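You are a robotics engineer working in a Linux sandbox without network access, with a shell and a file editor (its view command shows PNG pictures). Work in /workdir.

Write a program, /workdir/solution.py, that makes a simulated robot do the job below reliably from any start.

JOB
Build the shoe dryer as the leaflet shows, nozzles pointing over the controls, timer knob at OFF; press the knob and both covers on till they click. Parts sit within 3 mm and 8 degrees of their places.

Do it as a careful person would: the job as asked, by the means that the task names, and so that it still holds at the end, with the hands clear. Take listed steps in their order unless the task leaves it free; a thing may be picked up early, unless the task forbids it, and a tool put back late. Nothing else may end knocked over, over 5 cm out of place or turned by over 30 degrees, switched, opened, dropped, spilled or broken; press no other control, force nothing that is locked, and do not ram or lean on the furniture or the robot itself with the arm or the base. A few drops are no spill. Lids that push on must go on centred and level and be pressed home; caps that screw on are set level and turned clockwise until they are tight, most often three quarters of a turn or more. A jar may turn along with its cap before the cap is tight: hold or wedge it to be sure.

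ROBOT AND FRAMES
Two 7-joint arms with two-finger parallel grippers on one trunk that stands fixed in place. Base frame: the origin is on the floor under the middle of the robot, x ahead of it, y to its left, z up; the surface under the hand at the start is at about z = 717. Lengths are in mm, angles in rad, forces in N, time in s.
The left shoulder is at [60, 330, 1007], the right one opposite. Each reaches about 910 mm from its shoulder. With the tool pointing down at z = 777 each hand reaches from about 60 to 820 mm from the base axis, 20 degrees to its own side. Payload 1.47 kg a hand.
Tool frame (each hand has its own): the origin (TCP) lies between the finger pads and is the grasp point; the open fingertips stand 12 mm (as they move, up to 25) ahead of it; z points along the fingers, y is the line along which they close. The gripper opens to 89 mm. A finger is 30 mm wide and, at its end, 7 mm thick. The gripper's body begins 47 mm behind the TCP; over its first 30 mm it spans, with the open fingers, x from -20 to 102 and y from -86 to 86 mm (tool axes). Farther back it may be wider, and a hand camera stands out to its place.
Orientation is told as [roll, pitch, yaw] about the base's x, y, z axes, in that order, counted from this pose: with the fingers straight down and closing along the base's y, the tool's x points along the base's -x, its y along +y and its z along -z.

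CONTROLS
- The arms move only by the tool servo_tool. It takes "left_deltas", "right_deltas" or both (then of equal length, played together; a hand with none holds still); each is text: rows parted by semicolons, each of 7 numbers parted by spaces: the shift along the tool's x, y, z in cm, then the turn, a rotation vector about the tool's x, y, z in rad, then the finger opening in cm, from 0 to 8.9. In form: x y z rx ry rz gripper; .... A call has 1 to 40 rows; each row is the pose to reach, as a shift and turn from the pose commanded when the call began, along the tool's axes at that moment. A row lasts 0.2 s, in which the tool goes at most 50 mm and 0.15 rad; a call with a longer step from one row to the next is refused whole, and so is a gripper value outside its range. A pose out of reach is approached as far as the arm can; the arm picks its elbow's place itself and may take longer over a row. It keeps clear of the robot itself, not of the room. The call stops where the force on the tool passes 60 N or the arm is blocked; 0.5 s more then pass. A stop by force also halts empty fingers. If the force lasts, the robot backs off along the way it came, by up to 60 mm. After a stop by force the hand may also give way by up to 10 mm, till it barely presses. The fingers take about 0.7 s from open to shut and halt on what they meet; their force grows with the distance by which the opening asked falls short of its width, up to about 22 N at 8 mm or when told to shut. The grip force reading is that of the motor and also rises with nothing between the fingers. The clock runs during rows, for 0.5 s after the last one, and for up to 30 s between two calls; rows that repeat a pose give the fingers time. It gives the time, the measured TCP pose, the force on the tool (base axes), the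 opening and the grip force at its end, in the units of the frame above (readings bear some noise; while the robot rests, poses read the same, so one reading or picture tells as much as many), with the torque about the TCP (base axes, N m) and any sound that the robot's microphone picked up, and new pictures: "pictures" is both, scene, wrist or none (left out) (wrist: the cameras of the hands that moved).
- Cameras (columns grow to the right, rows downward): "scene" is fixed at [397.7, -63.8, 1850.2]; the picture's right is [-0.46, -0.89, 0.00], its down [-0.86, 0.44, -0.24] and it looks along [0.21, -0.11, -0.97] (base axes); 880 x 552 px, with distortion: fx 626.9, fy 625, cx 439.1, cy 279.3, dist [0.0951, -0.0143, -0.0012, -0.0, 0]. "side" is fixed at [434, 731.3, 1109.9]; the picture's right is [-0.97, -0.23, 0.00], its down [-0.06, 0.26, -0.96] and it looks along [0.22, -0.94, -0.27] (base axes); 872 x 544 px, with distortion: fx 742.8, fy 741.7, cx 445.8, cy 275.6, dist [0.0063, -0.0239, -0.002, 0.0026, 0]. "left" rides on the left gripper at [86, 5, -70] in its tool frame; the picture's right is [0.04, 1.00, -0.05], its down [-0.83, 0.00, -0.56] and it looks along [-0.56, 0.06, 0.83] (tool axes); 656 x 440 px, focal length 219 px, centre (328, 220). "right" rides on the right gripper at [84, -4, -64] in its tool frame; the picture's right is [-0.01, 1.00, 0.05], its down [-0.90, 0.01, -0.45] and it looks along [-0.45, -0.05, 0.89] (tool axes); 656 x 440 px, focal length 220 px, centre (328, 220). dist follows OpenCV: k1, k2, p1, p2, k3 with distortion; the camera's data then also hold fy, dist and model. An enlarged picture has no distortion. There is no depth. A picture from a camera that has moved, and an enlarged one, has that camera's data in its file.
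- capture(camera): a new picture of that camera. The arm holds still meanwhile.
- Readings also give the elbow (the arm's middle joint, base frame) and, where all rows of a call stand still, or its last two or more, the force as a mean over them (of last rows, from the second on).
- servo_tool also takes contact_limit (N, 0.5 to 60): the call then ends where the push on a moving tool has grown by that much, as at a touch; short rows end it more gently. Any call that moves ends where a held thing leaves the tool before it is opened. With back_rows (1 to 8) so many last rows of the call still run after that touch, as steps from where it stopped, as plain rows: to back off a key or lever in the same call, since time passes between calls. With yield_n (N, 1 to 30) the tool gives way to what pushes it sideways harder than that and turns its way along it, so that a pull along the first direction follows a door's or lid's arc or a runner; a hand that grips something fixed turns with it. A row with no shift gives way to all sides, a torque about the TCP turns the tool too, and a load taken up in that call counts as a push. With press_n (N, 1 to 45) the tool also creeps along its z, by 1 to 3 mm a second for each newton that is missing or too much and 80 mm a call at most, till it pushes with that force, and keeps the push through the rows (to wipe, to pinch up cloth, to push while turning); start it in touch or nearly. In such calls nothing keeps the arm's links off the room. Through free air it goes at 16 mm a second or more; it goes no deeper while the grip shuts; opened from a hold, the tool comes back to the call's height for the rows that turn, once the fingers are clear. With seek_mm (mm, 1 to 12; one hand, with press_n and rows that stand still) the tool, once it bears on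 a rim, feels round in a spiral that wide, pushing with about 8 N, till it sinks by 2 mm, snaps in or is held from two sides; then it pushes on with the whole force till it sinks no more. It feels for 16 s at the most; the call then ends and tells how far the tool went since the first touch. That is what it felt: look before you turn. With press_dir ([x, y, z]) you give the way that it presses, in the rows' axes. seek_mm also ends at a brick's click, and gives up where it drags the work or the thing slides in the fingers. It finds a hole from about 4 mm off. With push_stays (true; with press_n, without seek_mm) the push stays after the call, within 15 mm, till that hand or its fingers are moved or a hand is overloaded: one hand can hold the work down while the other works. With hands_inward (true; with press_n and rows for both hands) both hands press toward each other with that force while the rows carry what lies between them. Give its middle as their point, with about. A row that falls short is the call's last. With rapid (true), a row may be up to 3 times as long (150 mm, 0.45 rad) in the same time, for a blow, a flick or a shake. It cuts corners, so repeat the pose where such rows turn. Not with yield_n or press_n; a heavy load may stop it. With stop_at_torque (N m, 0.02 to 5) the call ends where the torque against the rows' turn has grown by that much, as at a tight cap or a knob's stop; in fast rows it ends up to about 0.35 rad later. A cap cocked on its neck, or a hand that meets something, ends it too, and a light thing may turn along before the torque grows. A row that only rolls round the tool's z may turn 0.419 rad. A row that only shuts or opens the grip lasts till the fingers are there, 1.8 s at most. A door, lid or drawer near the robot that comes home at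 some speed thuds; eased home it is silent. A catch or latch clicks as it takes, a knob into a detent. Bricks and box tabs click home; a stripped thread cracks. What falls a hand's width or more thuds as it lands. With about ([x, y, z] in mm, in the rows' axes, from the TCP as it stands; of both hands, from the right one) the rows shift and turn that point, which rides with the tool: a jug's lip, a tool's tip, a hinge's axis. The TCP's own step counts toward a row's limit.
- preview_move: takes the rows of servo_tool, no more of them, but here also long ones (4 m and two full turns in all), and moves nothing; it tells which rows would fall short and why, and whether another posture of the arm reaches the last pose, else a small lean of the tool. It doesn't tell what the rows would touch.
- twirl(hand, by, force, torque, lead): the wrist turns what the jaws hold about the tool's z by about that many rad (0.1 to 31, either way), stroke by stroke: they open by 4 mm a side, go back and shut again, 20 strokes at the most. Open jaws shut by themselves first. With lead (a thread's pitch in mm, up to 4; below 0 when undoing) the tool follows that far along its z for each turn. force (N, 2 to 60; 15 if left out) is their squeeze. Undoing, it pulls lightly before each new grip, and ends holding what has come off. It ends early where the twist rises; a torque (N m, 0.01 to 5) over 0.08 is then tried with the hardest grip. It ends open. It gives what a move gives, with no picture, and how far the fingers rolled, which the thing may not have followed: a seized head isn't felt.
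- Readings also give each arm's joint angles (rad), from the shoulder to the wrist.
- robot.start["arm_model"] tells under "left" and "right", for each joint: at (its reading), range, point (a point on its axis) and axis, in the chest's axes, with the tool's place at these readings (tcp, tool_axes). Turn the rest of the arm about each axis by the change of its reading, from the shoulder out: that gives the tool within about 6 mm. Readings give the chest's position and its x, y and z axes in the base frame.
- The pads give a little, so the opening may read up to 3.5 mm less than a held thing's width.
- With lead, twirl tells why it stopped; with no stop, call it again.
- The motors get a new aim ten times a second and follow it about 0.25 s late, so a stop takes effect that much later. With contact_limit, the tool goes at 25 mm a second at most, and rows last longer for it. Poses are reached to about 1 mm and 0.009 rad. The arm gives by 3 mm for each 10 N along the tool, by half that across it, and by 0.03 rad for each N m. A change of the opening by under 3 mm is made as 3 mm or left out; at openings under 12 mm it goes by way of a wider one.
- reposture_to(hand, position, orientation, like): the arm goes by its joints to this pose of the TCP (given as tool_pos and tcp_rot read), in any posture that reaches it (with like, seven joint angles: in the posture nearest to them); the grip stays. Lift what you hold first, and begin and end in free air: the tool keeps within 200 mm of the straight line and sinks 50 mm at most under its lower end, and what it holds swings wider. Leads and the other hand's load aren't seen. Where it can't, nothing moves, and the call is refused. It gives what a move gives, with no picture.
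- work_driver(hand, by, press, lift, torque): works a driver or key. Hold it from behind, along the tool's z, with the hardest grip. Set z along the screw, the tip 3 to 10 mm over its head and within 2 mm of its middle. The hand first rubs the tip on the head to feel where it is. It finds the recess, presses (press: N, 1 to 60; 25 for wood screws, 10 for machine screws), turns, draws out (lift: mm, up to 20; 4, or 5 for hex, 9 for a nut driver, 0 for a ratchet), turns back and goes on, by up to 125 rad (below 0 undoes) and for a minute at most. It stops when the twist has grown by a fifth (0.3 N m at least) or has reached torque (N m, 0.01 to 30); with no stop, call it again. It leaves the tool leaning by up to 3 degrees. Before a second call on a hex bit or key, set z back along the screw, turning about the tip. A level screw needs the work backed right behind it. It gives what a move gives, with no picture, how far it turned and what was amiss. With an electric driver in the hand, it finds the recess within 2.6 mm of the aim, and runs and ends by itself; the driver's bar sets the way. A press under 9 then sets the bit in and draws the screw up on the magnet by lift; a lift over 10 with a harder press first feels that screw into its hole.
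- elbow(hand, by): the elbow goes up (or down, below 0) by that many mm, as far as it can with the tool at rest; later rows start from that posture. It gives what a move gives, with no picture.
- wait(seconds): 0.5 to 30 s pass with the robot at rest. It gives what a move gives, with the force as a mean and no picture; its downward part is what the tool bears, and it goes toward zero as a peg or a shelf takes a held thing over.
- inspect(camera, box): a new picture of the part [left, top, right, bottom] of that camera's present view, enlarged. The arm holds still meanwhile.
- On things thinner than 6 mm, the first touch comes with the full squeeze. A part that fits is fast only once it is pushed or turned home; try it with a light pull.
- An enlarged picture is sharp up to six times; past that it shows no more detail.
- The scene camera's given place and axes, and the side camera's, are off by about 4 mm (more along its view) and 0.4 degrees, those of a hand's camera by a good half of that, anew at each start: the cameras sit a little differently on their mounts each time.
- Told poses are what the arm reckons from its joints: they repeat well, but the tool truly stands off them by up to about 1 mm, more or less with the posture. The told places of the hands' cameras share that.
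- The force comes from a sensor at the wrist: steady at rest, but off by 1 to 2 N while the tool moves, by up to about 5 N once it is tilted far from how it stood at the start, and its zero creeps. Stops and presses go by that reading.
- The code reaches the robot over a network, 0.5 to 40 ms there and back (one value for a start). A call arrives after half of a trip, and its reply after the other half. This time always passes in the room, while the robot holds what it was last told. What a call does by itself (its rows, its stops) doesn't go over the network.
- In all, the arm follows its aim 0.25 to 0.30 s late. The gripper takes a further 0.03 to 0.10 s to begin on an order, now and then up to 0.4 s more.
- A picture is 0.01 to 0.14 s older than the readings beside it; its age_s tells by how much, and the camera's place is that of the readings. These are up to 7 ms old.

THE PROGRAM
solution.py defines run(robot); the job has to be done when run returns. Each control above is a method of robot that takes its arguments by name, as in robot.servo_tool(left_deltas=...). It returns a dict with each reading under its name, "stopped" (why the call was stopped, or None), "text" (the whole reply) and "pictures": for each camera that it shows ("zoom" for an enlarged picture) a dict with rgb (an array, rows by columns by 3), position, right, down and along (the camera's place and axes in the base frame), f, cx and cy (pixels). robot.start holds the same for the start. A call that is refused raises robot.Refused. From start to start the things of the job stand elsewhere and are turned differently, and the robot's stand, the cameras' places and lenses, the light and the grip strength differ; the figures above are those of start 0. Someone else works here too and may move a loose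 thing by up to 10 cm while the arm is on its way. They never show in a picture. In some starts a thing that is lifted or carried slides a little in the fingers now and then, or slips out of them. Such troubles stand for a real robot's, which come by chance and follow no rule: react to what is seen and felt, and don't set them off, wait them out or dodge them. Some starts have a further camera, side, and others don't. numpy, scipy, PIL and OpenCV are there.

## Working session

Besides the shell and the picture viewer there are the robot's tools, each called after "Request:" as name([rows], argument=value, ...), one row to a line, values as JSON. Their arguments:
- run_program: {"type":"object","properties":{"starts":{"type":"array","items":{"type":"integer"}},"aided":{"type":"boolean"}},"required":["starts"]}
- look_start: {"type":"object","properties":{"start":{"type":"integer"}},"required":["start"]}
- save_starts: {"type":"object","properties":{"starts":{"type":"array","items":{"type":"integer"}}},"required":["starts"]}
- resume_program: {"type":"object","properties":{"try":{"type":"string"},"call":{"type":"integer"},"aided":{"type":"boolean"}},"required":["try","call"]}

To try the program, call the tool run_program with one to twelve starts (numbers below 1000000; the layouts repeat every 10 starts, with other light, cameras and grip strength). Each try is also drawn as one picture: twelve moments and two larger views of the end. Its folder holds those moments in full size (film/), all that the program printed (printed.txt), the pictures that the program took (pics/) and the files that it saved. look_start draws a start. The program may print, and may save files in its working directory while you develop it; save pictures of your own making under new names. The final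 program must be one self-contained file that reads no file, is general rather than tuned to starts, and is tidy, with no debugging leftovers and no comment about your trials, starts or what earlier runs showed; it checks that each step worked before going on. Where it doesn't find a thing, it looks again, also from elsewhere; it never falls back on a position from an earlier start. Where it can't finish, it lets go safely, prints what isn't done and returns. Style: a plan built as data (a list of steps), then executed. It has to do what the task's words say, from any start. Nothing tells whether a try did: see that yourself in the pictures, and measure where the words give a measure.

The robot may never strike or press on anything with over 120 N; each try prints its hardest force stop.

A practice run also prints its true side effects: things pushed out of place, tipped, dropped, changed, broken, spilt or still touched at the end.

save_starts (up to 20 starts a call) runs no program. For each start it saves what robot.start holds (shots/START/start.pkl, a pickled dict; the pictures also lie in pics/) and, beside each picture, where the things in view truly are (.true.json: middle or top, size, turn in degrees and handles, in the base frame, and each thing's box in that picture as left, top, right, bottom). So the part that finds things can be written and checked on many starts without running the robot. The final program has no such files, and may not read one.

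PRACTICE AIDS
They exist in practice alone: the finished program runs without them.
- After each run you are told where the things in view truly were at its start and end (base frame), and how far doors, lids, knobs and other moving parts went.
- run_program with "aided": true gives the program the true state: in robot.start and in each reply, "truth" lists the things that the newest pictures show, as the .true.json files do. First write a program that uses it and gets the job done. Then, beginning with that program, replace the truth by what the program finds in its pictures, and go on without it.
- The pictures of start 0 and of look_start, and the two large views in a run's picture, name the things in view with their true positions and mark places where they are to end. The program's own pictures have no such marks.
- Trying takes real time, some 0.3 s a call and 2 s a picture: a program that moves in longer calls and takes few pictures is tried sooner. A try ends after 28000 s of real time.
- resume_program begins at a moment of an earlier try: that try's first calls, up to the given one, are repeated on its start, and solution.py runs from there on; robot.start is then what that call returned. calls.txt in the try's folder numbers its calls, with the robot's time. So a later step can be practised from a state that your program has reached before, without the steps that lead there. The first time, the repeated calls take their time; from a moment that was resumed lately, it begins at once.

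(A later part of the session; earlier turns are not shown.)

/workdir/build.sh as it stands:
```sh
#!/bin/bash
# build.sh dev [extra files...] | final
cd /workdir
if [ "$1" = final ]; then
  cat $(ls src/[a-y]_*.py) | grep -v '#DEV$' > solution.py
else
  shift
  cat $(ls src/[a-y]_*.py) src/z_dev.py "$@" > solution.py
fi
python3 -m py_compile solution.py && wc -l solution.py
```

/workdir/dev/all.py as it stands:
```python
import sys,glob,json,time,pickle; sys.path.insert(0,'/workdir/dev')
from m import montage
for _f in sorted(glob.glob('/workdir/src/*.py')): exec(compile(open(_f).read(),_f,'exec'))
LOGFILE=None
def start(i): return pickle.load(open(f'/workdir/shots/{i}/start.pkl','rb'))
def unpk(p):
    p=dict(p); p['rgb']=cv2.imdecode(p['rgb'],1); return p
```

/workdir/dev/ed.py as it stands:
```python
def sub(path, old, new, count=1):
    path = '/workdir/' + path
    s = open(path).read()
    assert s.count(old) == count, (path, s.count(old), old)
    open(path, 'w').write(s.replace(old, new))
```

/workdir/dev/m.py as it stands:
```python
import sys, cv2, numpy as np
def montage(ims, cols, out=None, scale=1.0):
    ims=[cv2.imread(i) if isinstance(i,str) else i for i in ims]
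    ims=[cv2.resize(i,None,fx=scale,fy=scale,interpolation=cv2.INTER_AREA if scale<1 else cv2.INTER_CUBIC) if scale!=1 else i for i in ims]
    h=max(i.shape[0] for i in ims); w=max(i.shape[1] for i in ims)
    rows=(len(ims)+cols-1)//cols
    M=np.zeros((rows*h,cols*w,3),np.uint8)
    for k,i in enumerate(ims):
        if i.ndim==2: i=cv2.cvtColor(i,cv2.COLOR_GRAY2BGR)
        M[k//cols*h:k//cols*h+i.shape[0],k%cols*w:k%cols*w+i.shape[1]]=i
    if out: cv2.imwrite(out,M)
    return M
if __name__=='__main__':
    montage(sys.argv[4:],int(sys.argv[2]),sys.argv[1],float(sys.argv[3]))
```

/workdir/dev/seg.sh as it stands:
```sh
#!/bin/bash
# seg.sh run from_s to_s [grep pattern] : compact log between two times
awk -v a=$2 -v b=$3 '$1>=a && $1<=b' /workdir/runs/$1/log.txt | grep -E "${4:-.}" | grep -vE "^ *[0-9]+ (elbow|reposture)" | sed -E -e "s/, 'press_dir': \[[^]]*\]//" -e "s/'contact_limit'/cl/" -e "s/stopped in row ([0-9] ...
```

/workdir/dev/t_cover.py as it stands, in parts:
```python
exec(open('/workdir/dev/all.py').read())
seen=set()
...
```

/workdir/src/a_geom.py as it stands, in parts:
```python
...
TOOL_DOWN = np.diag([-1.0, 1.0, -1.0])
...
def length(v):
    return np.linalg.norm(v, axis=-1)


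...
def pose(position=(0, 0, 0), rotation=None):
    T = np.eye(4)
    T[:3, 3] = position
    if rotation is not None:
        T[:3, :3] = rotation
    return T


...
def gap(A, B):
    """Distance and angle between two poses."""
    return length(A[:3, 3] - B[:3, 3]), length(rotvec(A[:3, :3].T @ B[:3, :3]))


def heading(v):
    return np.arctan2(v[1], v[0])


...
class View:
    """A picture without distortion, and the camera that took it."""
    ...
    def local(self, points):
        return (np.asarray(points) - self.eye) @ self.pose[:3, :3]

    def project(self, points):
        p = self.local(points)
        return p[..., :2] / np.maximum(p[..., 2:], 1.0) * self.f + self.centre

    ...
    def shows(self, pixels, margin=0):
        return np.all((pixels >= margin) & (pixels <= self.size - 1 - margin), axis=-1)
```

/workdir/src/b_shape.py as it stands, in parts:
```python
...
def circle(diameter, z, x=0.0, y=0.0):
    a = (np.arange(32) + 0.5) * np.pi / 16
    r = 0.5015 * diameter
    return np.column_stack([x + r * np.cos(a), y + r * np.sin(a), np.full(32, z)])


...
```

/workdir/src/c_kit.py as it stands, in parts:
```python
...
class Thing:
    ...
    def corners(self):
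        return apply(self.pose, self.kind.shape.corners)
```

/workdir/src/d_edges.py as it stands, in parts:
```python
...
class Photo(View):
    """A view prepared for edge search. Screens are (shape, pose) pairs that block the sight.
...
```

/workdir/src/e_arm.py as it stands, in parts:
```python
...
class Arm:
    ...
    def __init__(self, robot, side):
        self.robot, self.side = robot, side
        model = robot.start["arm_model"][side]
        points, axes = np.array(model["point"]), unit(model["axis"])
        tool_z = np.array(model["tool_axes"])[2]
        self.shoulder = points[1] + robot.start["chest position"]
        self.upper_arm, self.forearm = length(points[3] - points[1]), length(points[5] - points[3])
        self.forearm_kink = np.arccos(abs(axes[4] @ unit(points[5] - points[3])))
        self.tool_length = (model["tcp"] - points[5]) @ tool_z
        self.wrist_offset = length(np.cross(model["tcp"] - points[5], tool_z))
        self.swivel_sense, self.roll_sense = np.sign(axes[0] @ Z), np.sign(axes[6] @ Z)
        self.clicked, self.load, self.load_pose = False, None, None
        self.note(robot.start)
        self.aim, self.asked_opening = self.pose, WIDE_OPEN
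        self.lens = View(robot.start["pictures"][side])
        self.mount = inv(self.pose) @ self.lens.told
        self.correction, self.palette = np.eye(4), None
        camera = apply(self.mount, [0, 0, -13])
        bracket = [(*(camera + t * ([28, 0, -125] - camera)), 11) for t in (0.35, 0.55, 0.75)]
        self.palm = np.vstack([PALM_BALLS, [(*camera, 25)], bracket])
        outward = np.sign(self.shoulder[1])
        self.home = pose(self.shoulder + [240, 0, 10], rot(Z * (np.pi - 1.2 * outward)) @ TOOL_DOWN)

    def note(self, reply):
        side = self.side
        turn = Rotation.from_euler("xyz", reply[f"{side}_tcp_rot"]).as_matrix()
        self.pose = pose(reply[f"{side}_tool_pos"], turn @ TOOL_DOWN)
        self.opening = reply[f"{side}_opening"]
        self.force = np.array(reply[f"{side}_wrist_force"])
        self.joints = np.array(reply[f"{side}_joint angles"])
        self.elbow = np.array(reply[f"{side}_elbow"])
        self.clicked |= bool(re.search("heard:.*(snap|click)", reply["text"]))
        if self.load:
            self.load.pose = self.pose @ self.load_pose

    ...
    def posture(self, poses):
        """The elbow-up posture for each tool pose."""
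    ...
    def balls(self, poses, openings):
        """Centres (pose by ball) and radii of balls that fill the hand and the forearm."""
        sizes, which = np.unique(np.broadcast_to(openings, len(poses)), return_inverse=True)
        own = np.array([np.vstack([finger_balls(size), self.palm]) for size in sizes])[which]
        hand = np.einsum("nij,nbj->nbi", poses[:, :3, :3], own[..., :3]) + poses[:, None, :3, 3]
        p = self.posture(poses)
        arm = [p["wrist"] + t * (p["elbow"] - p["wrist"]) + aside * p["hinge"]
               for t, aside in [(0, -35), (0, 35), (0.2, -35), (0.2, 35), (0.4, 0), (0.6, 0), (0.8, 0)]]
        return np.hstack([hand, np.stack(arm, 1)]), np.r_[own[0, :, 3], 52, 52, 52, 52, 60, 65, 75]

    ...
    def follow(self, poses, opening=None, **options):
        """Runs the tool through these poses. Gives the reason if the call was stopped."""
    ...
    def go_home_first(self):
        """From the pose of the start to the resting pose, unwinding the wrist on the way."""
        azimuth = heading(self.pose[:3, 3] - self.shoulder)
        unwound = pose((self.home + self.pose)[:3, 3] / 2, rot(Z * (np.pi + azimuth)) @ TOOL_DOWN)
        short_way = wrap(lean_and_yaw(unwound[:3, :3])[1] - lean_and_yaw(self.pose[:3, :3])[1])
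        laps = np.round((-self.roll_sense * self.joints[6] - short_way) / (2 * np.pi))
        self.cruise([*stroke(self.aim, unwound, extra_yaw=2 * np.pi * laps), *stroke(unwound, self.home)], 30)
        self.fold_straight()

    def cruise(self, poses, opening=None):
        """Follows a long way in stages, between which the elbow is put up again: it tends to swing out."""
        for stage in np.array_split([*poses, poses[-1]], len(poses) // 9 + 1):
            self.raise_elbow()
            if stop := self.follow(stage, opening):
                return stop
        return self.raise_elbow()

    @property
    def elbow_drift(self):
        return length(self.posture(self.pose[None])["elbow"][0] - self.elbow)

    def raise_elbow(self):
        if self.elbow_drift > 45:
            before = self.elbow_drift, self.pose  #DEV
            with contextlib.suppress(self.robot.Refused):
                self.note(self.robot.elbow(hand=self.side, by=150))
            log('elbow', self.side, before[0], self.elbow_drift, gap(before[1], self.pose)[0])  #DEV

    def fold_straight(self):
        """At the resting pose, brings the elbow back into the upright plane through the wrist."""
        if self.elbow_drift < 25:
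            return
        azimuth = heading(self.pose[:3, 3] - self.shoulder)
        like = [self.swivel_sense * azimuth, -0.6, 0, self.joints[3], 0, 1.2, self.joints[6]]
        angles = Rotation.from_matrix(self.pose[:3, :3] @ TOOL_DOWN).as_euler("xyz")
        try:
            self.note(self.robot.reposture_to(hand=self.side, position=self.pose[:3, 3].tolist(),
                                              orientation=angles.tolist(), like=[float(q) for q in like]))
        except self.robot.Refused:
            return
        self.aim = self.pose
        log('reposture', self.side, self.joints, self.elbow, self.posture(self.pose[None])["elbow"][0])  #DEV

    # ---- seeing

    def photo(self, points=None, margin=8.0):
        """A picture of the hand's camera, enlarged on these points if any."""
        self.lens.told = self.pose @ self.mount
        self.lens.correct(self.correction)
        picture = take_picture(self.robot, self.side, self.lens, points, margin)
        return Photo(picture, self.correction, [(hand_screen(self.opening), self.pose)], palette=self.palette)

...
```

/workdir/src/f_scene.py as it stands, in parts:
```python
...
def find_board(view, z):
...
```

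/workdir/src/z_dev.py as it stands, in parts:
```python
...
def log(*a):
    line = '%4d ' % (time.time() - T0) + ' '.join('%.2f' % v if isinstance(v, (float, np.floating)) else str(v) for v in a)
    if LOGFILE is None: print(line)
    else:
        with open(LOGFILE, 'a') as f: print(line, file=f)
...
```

Request:
run_program(starts=[15], aided=true)

```text
start 15: the program ran to its end; ended at 101 s after 73 calls; force stops 0; side effects: room door leaf is still touched; picture: runs/013_start15/film.png
truly, at the start (base frame, mm): fan wheel middle [442.0, 501.0, 733.0], turned 98.0 degrees; air filter middle [509.0, 234.0, 731.0], turned 38.0 degrees; cedar block middle [752.0, -252.0, 726.0], turned 31.0 degrees; drip cup middle [634.0, 134.0, 730.0], turned 58.0 degrees; long air tube middle [699.0, 380.0, 790.0], turned -76.0 degrees; toe nozzle middle [727.0, 441.0, 740.0], turned -80.0 degrees; drip cup middle [545.0, 83.0, 730.0], turned -148.0 degrees; long air tube middle [615.0, 365.0, 790.0], turned 100.0 degrees; toe nozzle middle [546.0, 500.0, 732.0], turned -24.0 degrees; drip cup middle [548.0, 12.0, 730.0], turned -155.0 degrees; short air tube middle [604.0, -249.0, 762.0], turned 4.0 degrees; toe nozzle middle [902.0, -121.0, 728.0], turned 110.0 degrees; drip cup middle [675.0, -274.0, 722.0], turned 94.0 degrees; short air tube middle [711.0, -169.0, 762.0], turned -61.0 degrees; toe nozzle middle [784.0, -36.0, 735.0], turned 37.0 degrees; intake cover middle [489.0, 401.0, 733.0], turned -159.0 degrees
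truly, at the end (base frame, mm): fan wheel middle [442.0, 501.0, 733.0], turned 98.0 degrees; air filter middle [509.0, 234.0, 731.0], turned 38.0 degrees; cedar block middle [752.0, -252.0, 726.0], turned 31.0 degrees; drip cup middle [634.0, 134.0, 730.0], turned 58.0 degrees; long air tube middle [699.0, 380.0, 790.0], turned -76.0 degrees; toe nozzle middle [727.0, 441.0, 740.0], turned -80.0 degrees; drip cup middle [545.0, 83.0, 730.0], turned -148.0 degrees; long air tube middle [615.0, 365.0, 790.0], turned 100.0 degrees; toe nozzle middle [546.0, 500.0, 732.0], turned -24.0 degrees; drip cup middle [548.0, 12.0, 730.0], turned -155.0 degrees; short air tube middle [604.0, -249.0, 762.0], turned 4.0 degrees; toe nozzle middle [902.0, -121.0, 728.0], turned 110.0 degrees; drip cup middle [675.0, -274.0, 722.0], turned 94.0 degrees; short air tube middle [711.0, -169.0, 762.0], turned -61.0 degrees; toe nozzle middle [784.0, -36.0, 735.0], turned 37.0 degrees; intake cover middle [489.0, 401.0, 733.0], turned -159.0 degrees
Giving up: the right hand did not get there: stopped in row 7 (right hand): the arm was blocked (forearm on something outside); the commanded pose is now the measured one.
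Not fitted: cedar block, fan wheel, air filter, timer knob, cedar cover, intake cover, drip cup, drip cup, drip cup, drip cup, short tube, short tube, long tube, long tube, nozzle, nozzle, nozzle, nozzle.
```

```bash
cd /workdir && r=$(ls runs | grep _start15 | tail -1); dev/seg.sh $r 0 9999 "EXP|RESULT|TROUBLE|SHOT|MOVE" | sed -E 's/ w [0-9.]+ open.*tips/ tips/' | cut -c1-150; cd runs/$r; python3 /workdir/dev/m.py /workdir/v/a.png 4 0.45 $(ls tip*.jpg | head -8)
```

```text
ls: cannot access 'tip*.jpg': No such file or directory
Traceback (most recent call last):
  File "/workdir/dev/m.py", line 14, in <module>
    montage(sys.argv[4:],int(sys.argv[2]),sys.argv[1],float(sys.argv[3]))
    ~~~~~~~^^^^^^^^^^^^^^^^^^^^^^^^^^^^^^^^^^^^^^^^^^^^^^^^^^^^^^^^^^^^^^
  File "/workdir/dev/m.py", line 5, in montage
    h=max(i.shape[0] for i in ims); w=max(i.shape[1] for i in ims)
ValueError: max() iterable argument is empty
```

```bash
cd /workdir && tail -14 runs/013_start15/log.txt | cut -c1-330 | sed -E 's/ +/ /g'; ls runs/013_start15/pics | tail -12 | tr '\n' ' '
```

```text
 48 #54 t=76 r 8 at [645.9 142.6 960.3] err [-0. -1.4 0.3] 0.003 o 0.00 F [ 0.1 -0.2 0. ] elb 47 
 49 elbow right 47.39 27.93 0.66
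 50 #56 t=80 r 7 at [609.8 157.1 968.5] err [-0.6 0.2 -0.1] 0.006 o 0.00 F [ 0.1 -0.2 0.1] elb 40 
 52 #58 t=82 r 8 at [637.8 103. 965.2] err [-0.1 0.1 0.3] 0.002 o 0.00 F [0. 0. 0.2] elb 37 
 54 #59 t=84 r 8 at [667.5 45.5 961.7] err [0.2 0.2 0.7] 0.006 o 0.00 F [0. 0.1 0.1] elb 28 
 55 #60 t=87 r 8 at [696.9 -12. 957.1] err [0.3 0.2 0.1] 0.005 o 0.00 F [0.2 0.1 0.2] elb 14 
 56 #61 t=89 r 8 at [720.4 -59.6 953.9] err [-0.1 -0.6 0.1] 0.002 o 0.00 F [0. 0.1 0.2] elb 3 
 58 #63 t=91 r 7 at [ 638.6 -96.1 1019.7] err [ 0.7 -0.2 0.5] 0.004 o 0.00 F [ 0.3 -0.1 -0.2] elb 12 
 59 #64 t=93 r 7 at [ 568.5 -127.3 1074.4] err [ 0.4 -0.2 -0. ] 0.005 o 0.00 F [-0.1 0. 0. ] elb 2 
 61 #66 t=95 r 4 at [ 512.8 -149.3 1074.5] err [0.5 0. 0.1] 0.005 o 0.00 F [-0.4 -0.2 0. ] elb 5 
 62 #68 t=96 r 4 at [ 490.2 -93.1 1074.5] err [0.1 0.5 0.1] 0.005 o 0.00 F [ 0.1 -0.1 0.2] elb 0 
 63 #70 t=97 r 4 at [ 532.5 -76.9 1074.2] err [ 0.6 0. -0.2] 0.005 o 0.00 F [-0.2 0.1 -0.1] elb 2 
 64 #72 t=99 r 7 at [ 452.3 -163.1 1055. ] err [-0.2 0.4 0.2] 0.002 o 30.10 F [0. 0.1 0.2] elb 20 
 66 #73 t=102 r 7 at [ 376.4 -245.6 1034.6] err [ 9.3 11.2 1. ] 0.093 o 30.10 F [ 0. -0.1 0.1] elb 104 stopped in row 7 (right hand): the arm was blocked (forearm on something outside); the commanded pose is now the measured one ['the right forearm leant on something, up to 27 N', 'stops so far: 1']
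070_right.json 070_right.png 076_right.json 076_right.png 080_right.json 080_right.png 082_right.json 082_right.png 084_right.json 084_right.png 086_right.json 086_right.png 
```

View /workdir/runs/013_start15/film.png

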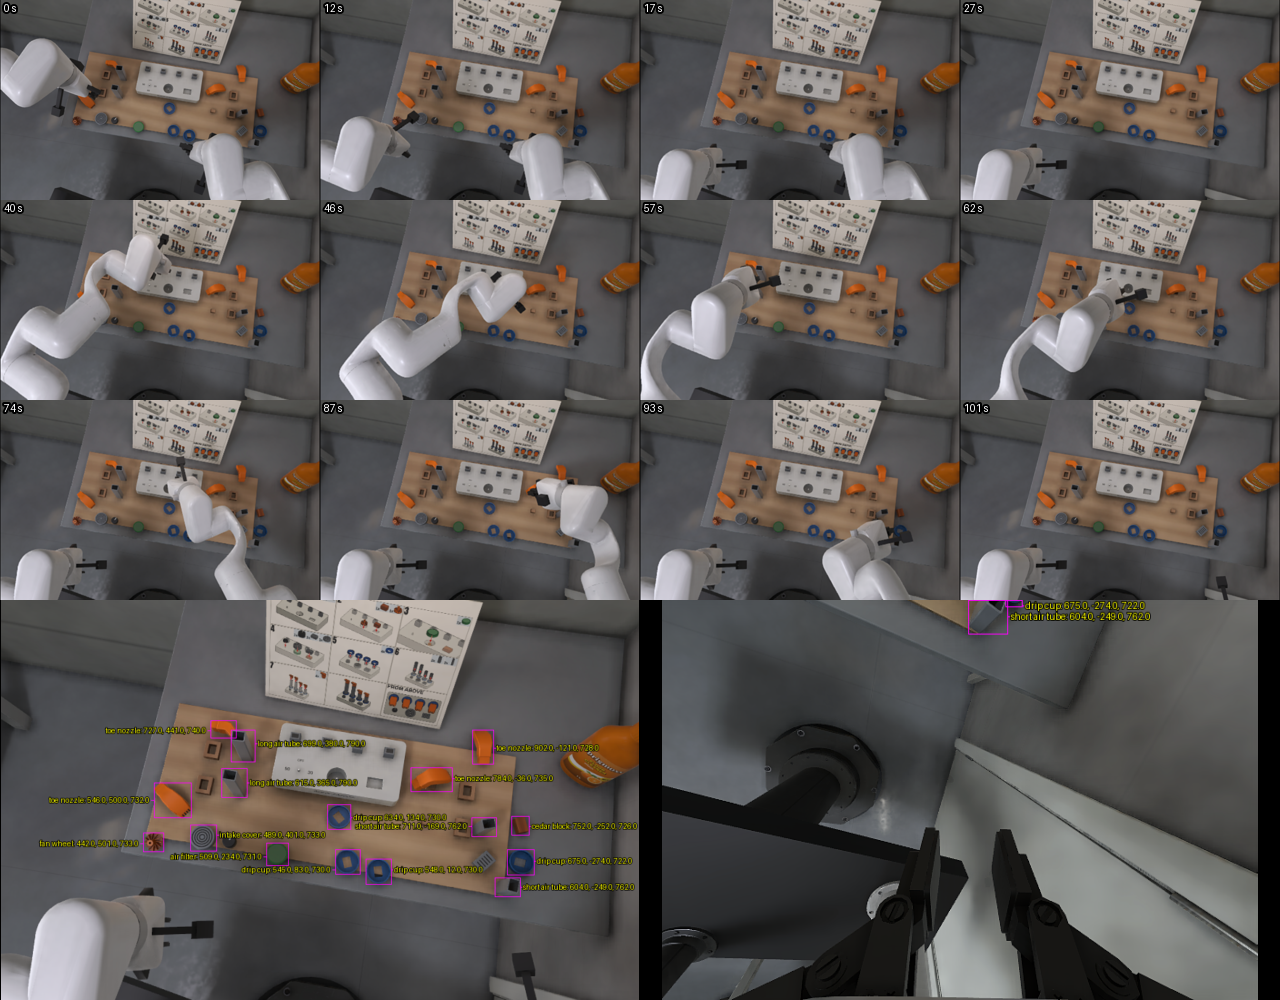

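```bash
cd /workdir && cat > /tmp/t3.py <<'EOF'
exec(open('/workdir/dev/all.py').read())
ims=[]
for s in range(10):
    d=start(s); W=400; im=np.zeros((W,W,3),np.uint8)
    # floor map: x from -500..1100 (up), y from 400..-1200 (left to right), 4 mm/px
    gx,gy=np.meshgrid(1100-4*np.arange(W),400-4*np.arange(W),indexing='ij'); P=np.stack([gx,gy,0*gx],-1).astype(float)
    for cam in ('right','scene'):
        v=View(d['pictures'][cam]); px=v.project(P).astype(np.float32); ok=v.shows(px)&(v.local(P)[...,2]>0)
        r=cv2.remap(v.rgb,px,None,cv2.INTER_LINEAR); im[ok]=r[ok][:,::-1]
    im=np.clip(im*(120/np.median(im[im>0])),0,255).astype(np.uint8)
    f=lambda p:(int((400-p[1])/4),int((1100-p[0])/4))
    for y in (330,-330): cv2.circle(im,f((60,y)),4,(0,0,255),-1)
    for y in (-500,-600,-700,-800): cv2.line(im,f((-500,y)),f((-400,y)),(0,255,0),1); cv2.circle(im,f((60,y)),1,(0,255,0),-1)
    try:
        b=find_board(Photo(d['pictures']['scene']),725); cv2.polylines(im,[np.array([f(c) for c in b.corners()])],True,(255,0,0),1)
    except Exception as e: print(e)
    cv2.putText(im,str(s),(5,20),0,0.7,(0,255,255),2); ims.append(im)
montage(ims,4,'/workdir/v/a.png',0.9)
EOF
python3 /tmp/t3.py
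```

```text
(no output)
```

View /workdir/v/a.png

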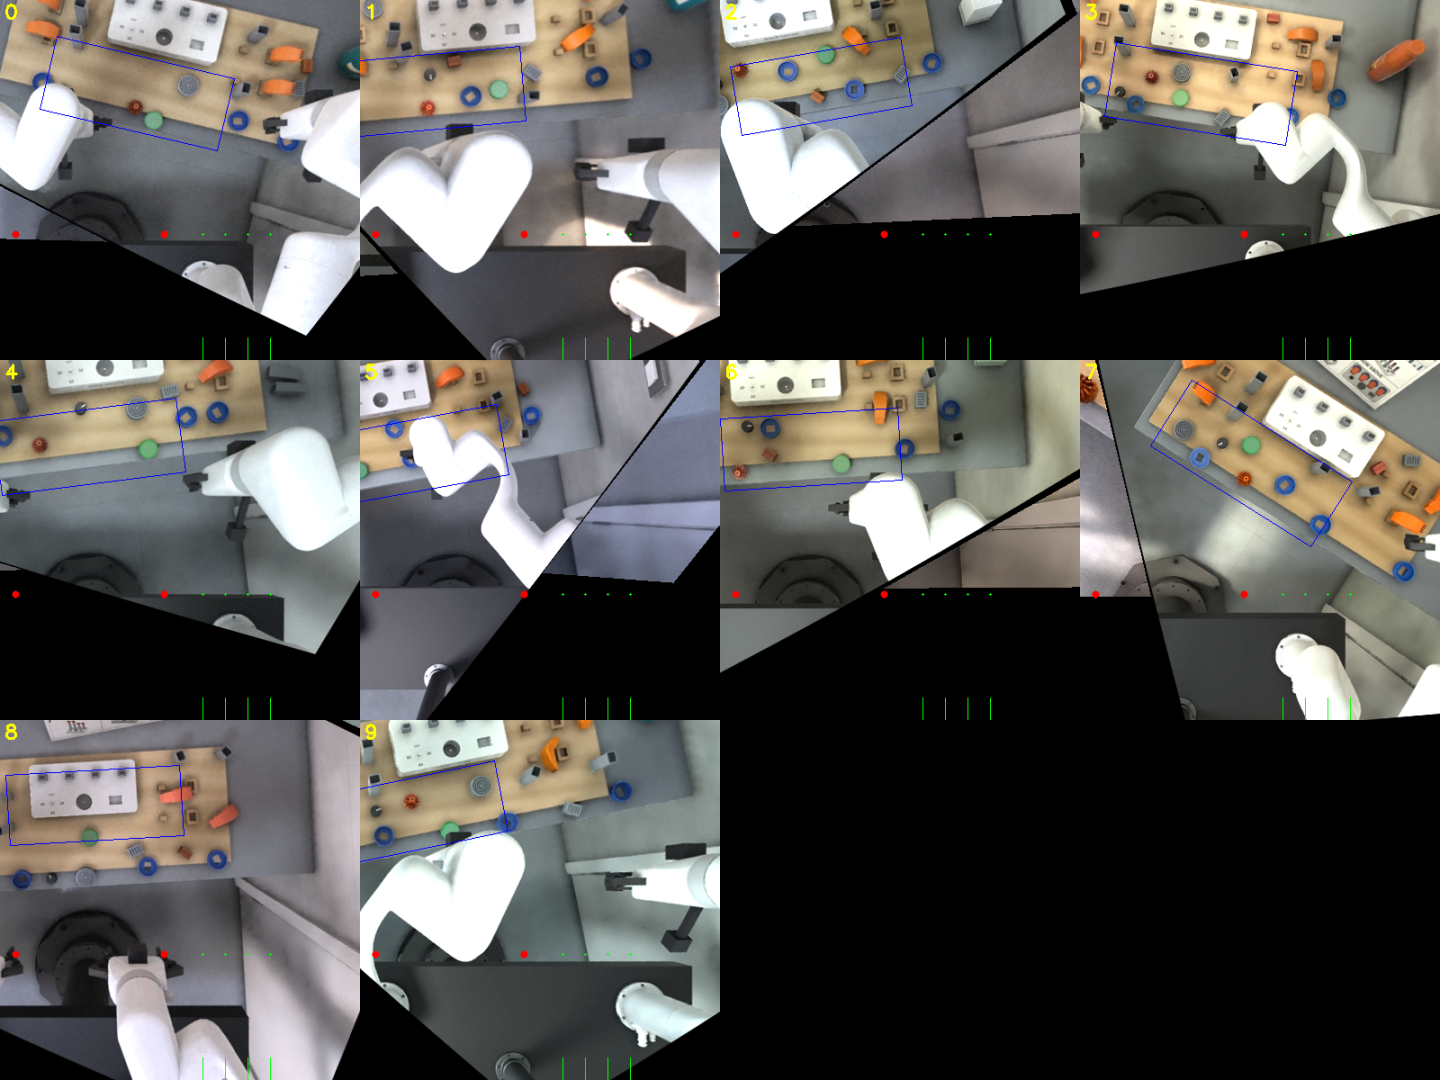

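```bash
cd /workdir && cat > /tmp/e5.py <<'EOF'
exec(open('/workdir/dev/ed.py').read())
p='src/e_arm.py'
s=open('/workdir/'+p).read()
a=s.index('        self.fold_straight()\n'); b=s.index('    # ---- seeing')
s=s[:a]+'''
    def cruise(self, poses, opening=None):
        """Follows a way through free air in short stages, so that the elbow never swings far out."""
        for stage in np.array_split(poses, len(poses) // 5 + 1):
            self.straighten()
            if stop := self.follow(stage, opening):
                return stop
        return self.straighten()

    def straighten(self):
        """Brings the elbow back into the upright plane through the wrist, where the third joint reads zero."""
        if abs(self.joints[2]) < 0.18:
            return
        before = self.joints, self.pose, self.elbow_drift  #DEV
        like = self.joints.copy()
        like[0], like[2] = self.swivel_sense * heading(self.posture(self.pose[None])["wrist"][0] - self.shoulder), 0
        angles = Rotation.from_matrix(self.aim[:3, :3] @ TOOL_DOWN).as_euler("xyz")
        with contextlib.suppress(self.robot.Refused):
            self.note(self.robot.reposture_to(hand=self.side, position=self.aim[:3, 3].tolist(), orientation=angles.tolist(),
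                                              like=(like + 0.3 * (like - self.joints)).tolist()))
        log('reposture', self.side, before[0][2], self.joints[2], before[2], self.elbow_drift, gap(before[1], self.pose)[0], np.abs(self.joints - before[0]).max(), 't=%.1f' % self.time)  #DEV

    @property  #DEV
    def elbow_drift(self): return length(self.posture(self.pose[None])["elbow"][0] - self.elbow)  #DEV
  #DEV
'''+s[b:]
open('/workdir/'+p,'w').write(s)
sub(p,'''        self.elbow = np.array(reply[f"{side}_elbow"])
''','''        self.elbow, self.time = np.array(reply[f"{side}_elbow"]), reply["time"]  #DEV
''')
sub(p,'(0.6, 0), (0.8, 0)]]','(0.6, 0), (0.8, 0), (1, 0)]]')
sub(p,'52, 52, 52, 52, 60, 65, 75]','52, 52, 52, 52, 60, 65, 75, 125]')
sub(p,'balls that fill the hand and the forearm','balls that fill the hand, the forearm and the elbow')
EOF
python3 /tmp/e5.py && ./build.sh dev exp/x3.py
```

```text
2538 solution.py
```

Request:
run_program(starts=[15], aided=true)

```text
start 15: the program crashed; ended at 83 s after 64 calls; force stops 0; side effects: none; picture: runs/014_start15/film.png
truly, at the start (base frame, mm): fan wheel middle [442.0, 501.0, 733.0], turned 98.0 degrees; air filter middle [509.0, 234.0, 731.0], turned 38.0 degrees; cedar block middle [752.0, -252.0, 726.0], turned 31.0 degrees; drip cup middle [634.0, 134.0, 730.0], turned 58.0 degrees; long air tube middle [699.0, 380.0, 790.0], turned -76.0 degrees; toe nozzle middle [727.0, 441.0, 740.0], turned -80.0 degrees; drip cup middle [545.0, 83.0, 730.0], turned -148.0 degrees; long air tube middle [615.0, 365.0, 790.0], turned 100.0 degrees; toe nozzle middle [546.0, 500.0, 732.0], turned -24.0 degrees; drip cup middle [548.0, 12.0, 730.0], turned -155.0 degrees; short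 air tube middle [604.0, -249.0, 762.0], turned 4.0 degrees; toe nozzle middle [902.0, -121.0, 728.0], turned 110.0 degrees; drip cup middle [675.0, -274.0, 722.0], turned 94.0 degrees; short air tube middle [711.0, -169.0, 762.0], turned -61.0 degrees; toe nozzle middle [784.0, -36.0, 735.0], turned 37.0 degrees; intake cover middle [489.0, 401.0, 733.0], turned -159.0 degrees
truly, at the end (base frame, mm): fan wheel middle [442.0, 501.0, 733.0], turned 98.0 degrees; air filter middle [509.0, 234.0, 731.0], turned 38.0 degrees; cedar block middle [752.0, -252.0, 726.0], turned 31.0 degrees; drip cup middle [634.0, 134.0, 730.0], turned 58.0 degrees; long air tube middle [699.0, 380.0, 790.0], turned -76.0 degrees; toe nozzle middle [727.0, 441.0, 740.0], turned -80.0 degrees; drip cup middle [545.0, 83.0, 730.0], turned -148.0 degrees; long air tube middle [615.0, 365.0, 790.0], turned 100.0 degrees; toe nozzle middle [546.0, 500.0, 732.0], turned -24.0 degrees; drip cup middle [548.0, 12.0, 730.0], turned -155.0 degrees; short air tube middle [604.0, -249.0, 762.0], turned 4.0 degrees; toe nozzle middle [902.0, -121.0, 728.0], turned 110.0 degrees; drip cup middle [675.0, -274.0, 722.0], turned 94.0 degrees; short air tube middle [711.0, -169.0, 762.0], turned -61.0 degrees; toe nozzle middle [784.0, -36.0, 735.0], turned 37.0 degrees; intake cover middle [489.0, 401.0, 733.0], turned -159.0 degrees
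Traceback (most recent call last):
  File "solution.py", line 2399, in run
    eyes.survey()
    ~~~~~~~~~~~^^
  File "solution.py", line 1979, in survey
    views += [(arm.side, photo) for photo in self.views_of_base(arm, guess[:3, 3])]
                                             ~~~~~~~~~~~~~~~~~~^^^^^^^^^^^^^^^^^^^
  File "solution.py", line 2021, in views_of_base
    while len(turns) < 3 and self.go_and_see(arm, target, [240, 280, 330, 390], novelty):
                             ~~~~~~~~~~~~~~~^^^^^^^^^^^^^^^^^^^^^^^^^^^^^^^^^^^^^^^^^^^^
  File "solution.py", line 1960, in go_and_see
    travel(self.bench, arm, T, 0)
    ~~~~~~^^^^^^^^^^^^^^^^^^^^^^^
  File "solution.py", line 1551, in travel
    rest(bench, [other for other in bench.arms if other is not arm])
    ~~~~^^^^^^^^^^^^^^^^^^^^^^^^^^^^^^^^^^^^^^^^^^^^^^^^^^^^^^^^^^^^
  File "solution.py", line 1563, in rest
    arm.fold_straight()
    ^^^^^^^^^^^^^^^^^
AttributeError: 'Arm' object has no attribute 'fold_straight'
```

```bash
cd /workdir && r=$(ls runs | grep _start15 | tail -1); grep -h reposture runs/$r/log.txt | awk '{printf "%.2f>%.2f %d>%d(%.1f %.1f); ", $4,$5,$6,$7,$8,$9}' | cut -c1-1200; echo; grep -B1 reposture runs/$r/calls.txt | head -9 | tr '\n' ' '; echo; dev/seg.sh $r 0 9999 "EXP|RESULT|TROUBLE|SHOT" | sed -E 's/TRUE off \[[^]]*\]//' | tr '\n' ';'; cd runs/$r; python3 /workdir/dev/m.py /workdir/v/a.png 4 0.45 $(ls tip*.jpg | head -8)
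```

```text
-1.28>1.89 204>220(0.6 3.2); 1.92>-0.29 203>8(0.6 2.2); -0.24>0.04 11>2(1.1 0.3); 0.25>-0.02 32>2(1.0 0.3); 0.20>0.04 18>4(1.1 0.1); -0.29>-0.09 67>19(1.2 0.3); 0.19>0.01 27>0(1.1 0.2); 0.20>-0.02 10>1(1.2 0.2); -0.20>-0.04 65>12(0.9 0.2); 

1 4.4 s reposture_to 2 5.9 s servo_tool 3 9.2 s reposture_to 4 10.8 s servo_tool 5 11.9 s reposture_to -- 8 16.6 s servo_tool 9 17.7 s reposture_to -- ls: cannot access 'tip*.jpg': No such file or directory
Traceback (most recent call last):
  File "/workdir/dev/m.py", line 14, in <module>
    montage(sys.argv[4:],int(sys.argv[2]),sys.argv[1],float(sys.argv[3]))
    ~~~~~~~^^^^^^^^^^^^^^^^^^^^^^^^^^^^^^^^^^^^^^^^^^^^^^^^^^^^^^^^^^^^^^
  File "/workdir/dev/m.py", line 5, in montage
    h=max(i.shape[0] for i in ims); w=max(i.shape[1] for i in ims)
ValueError: max() iterable argument is empty
```

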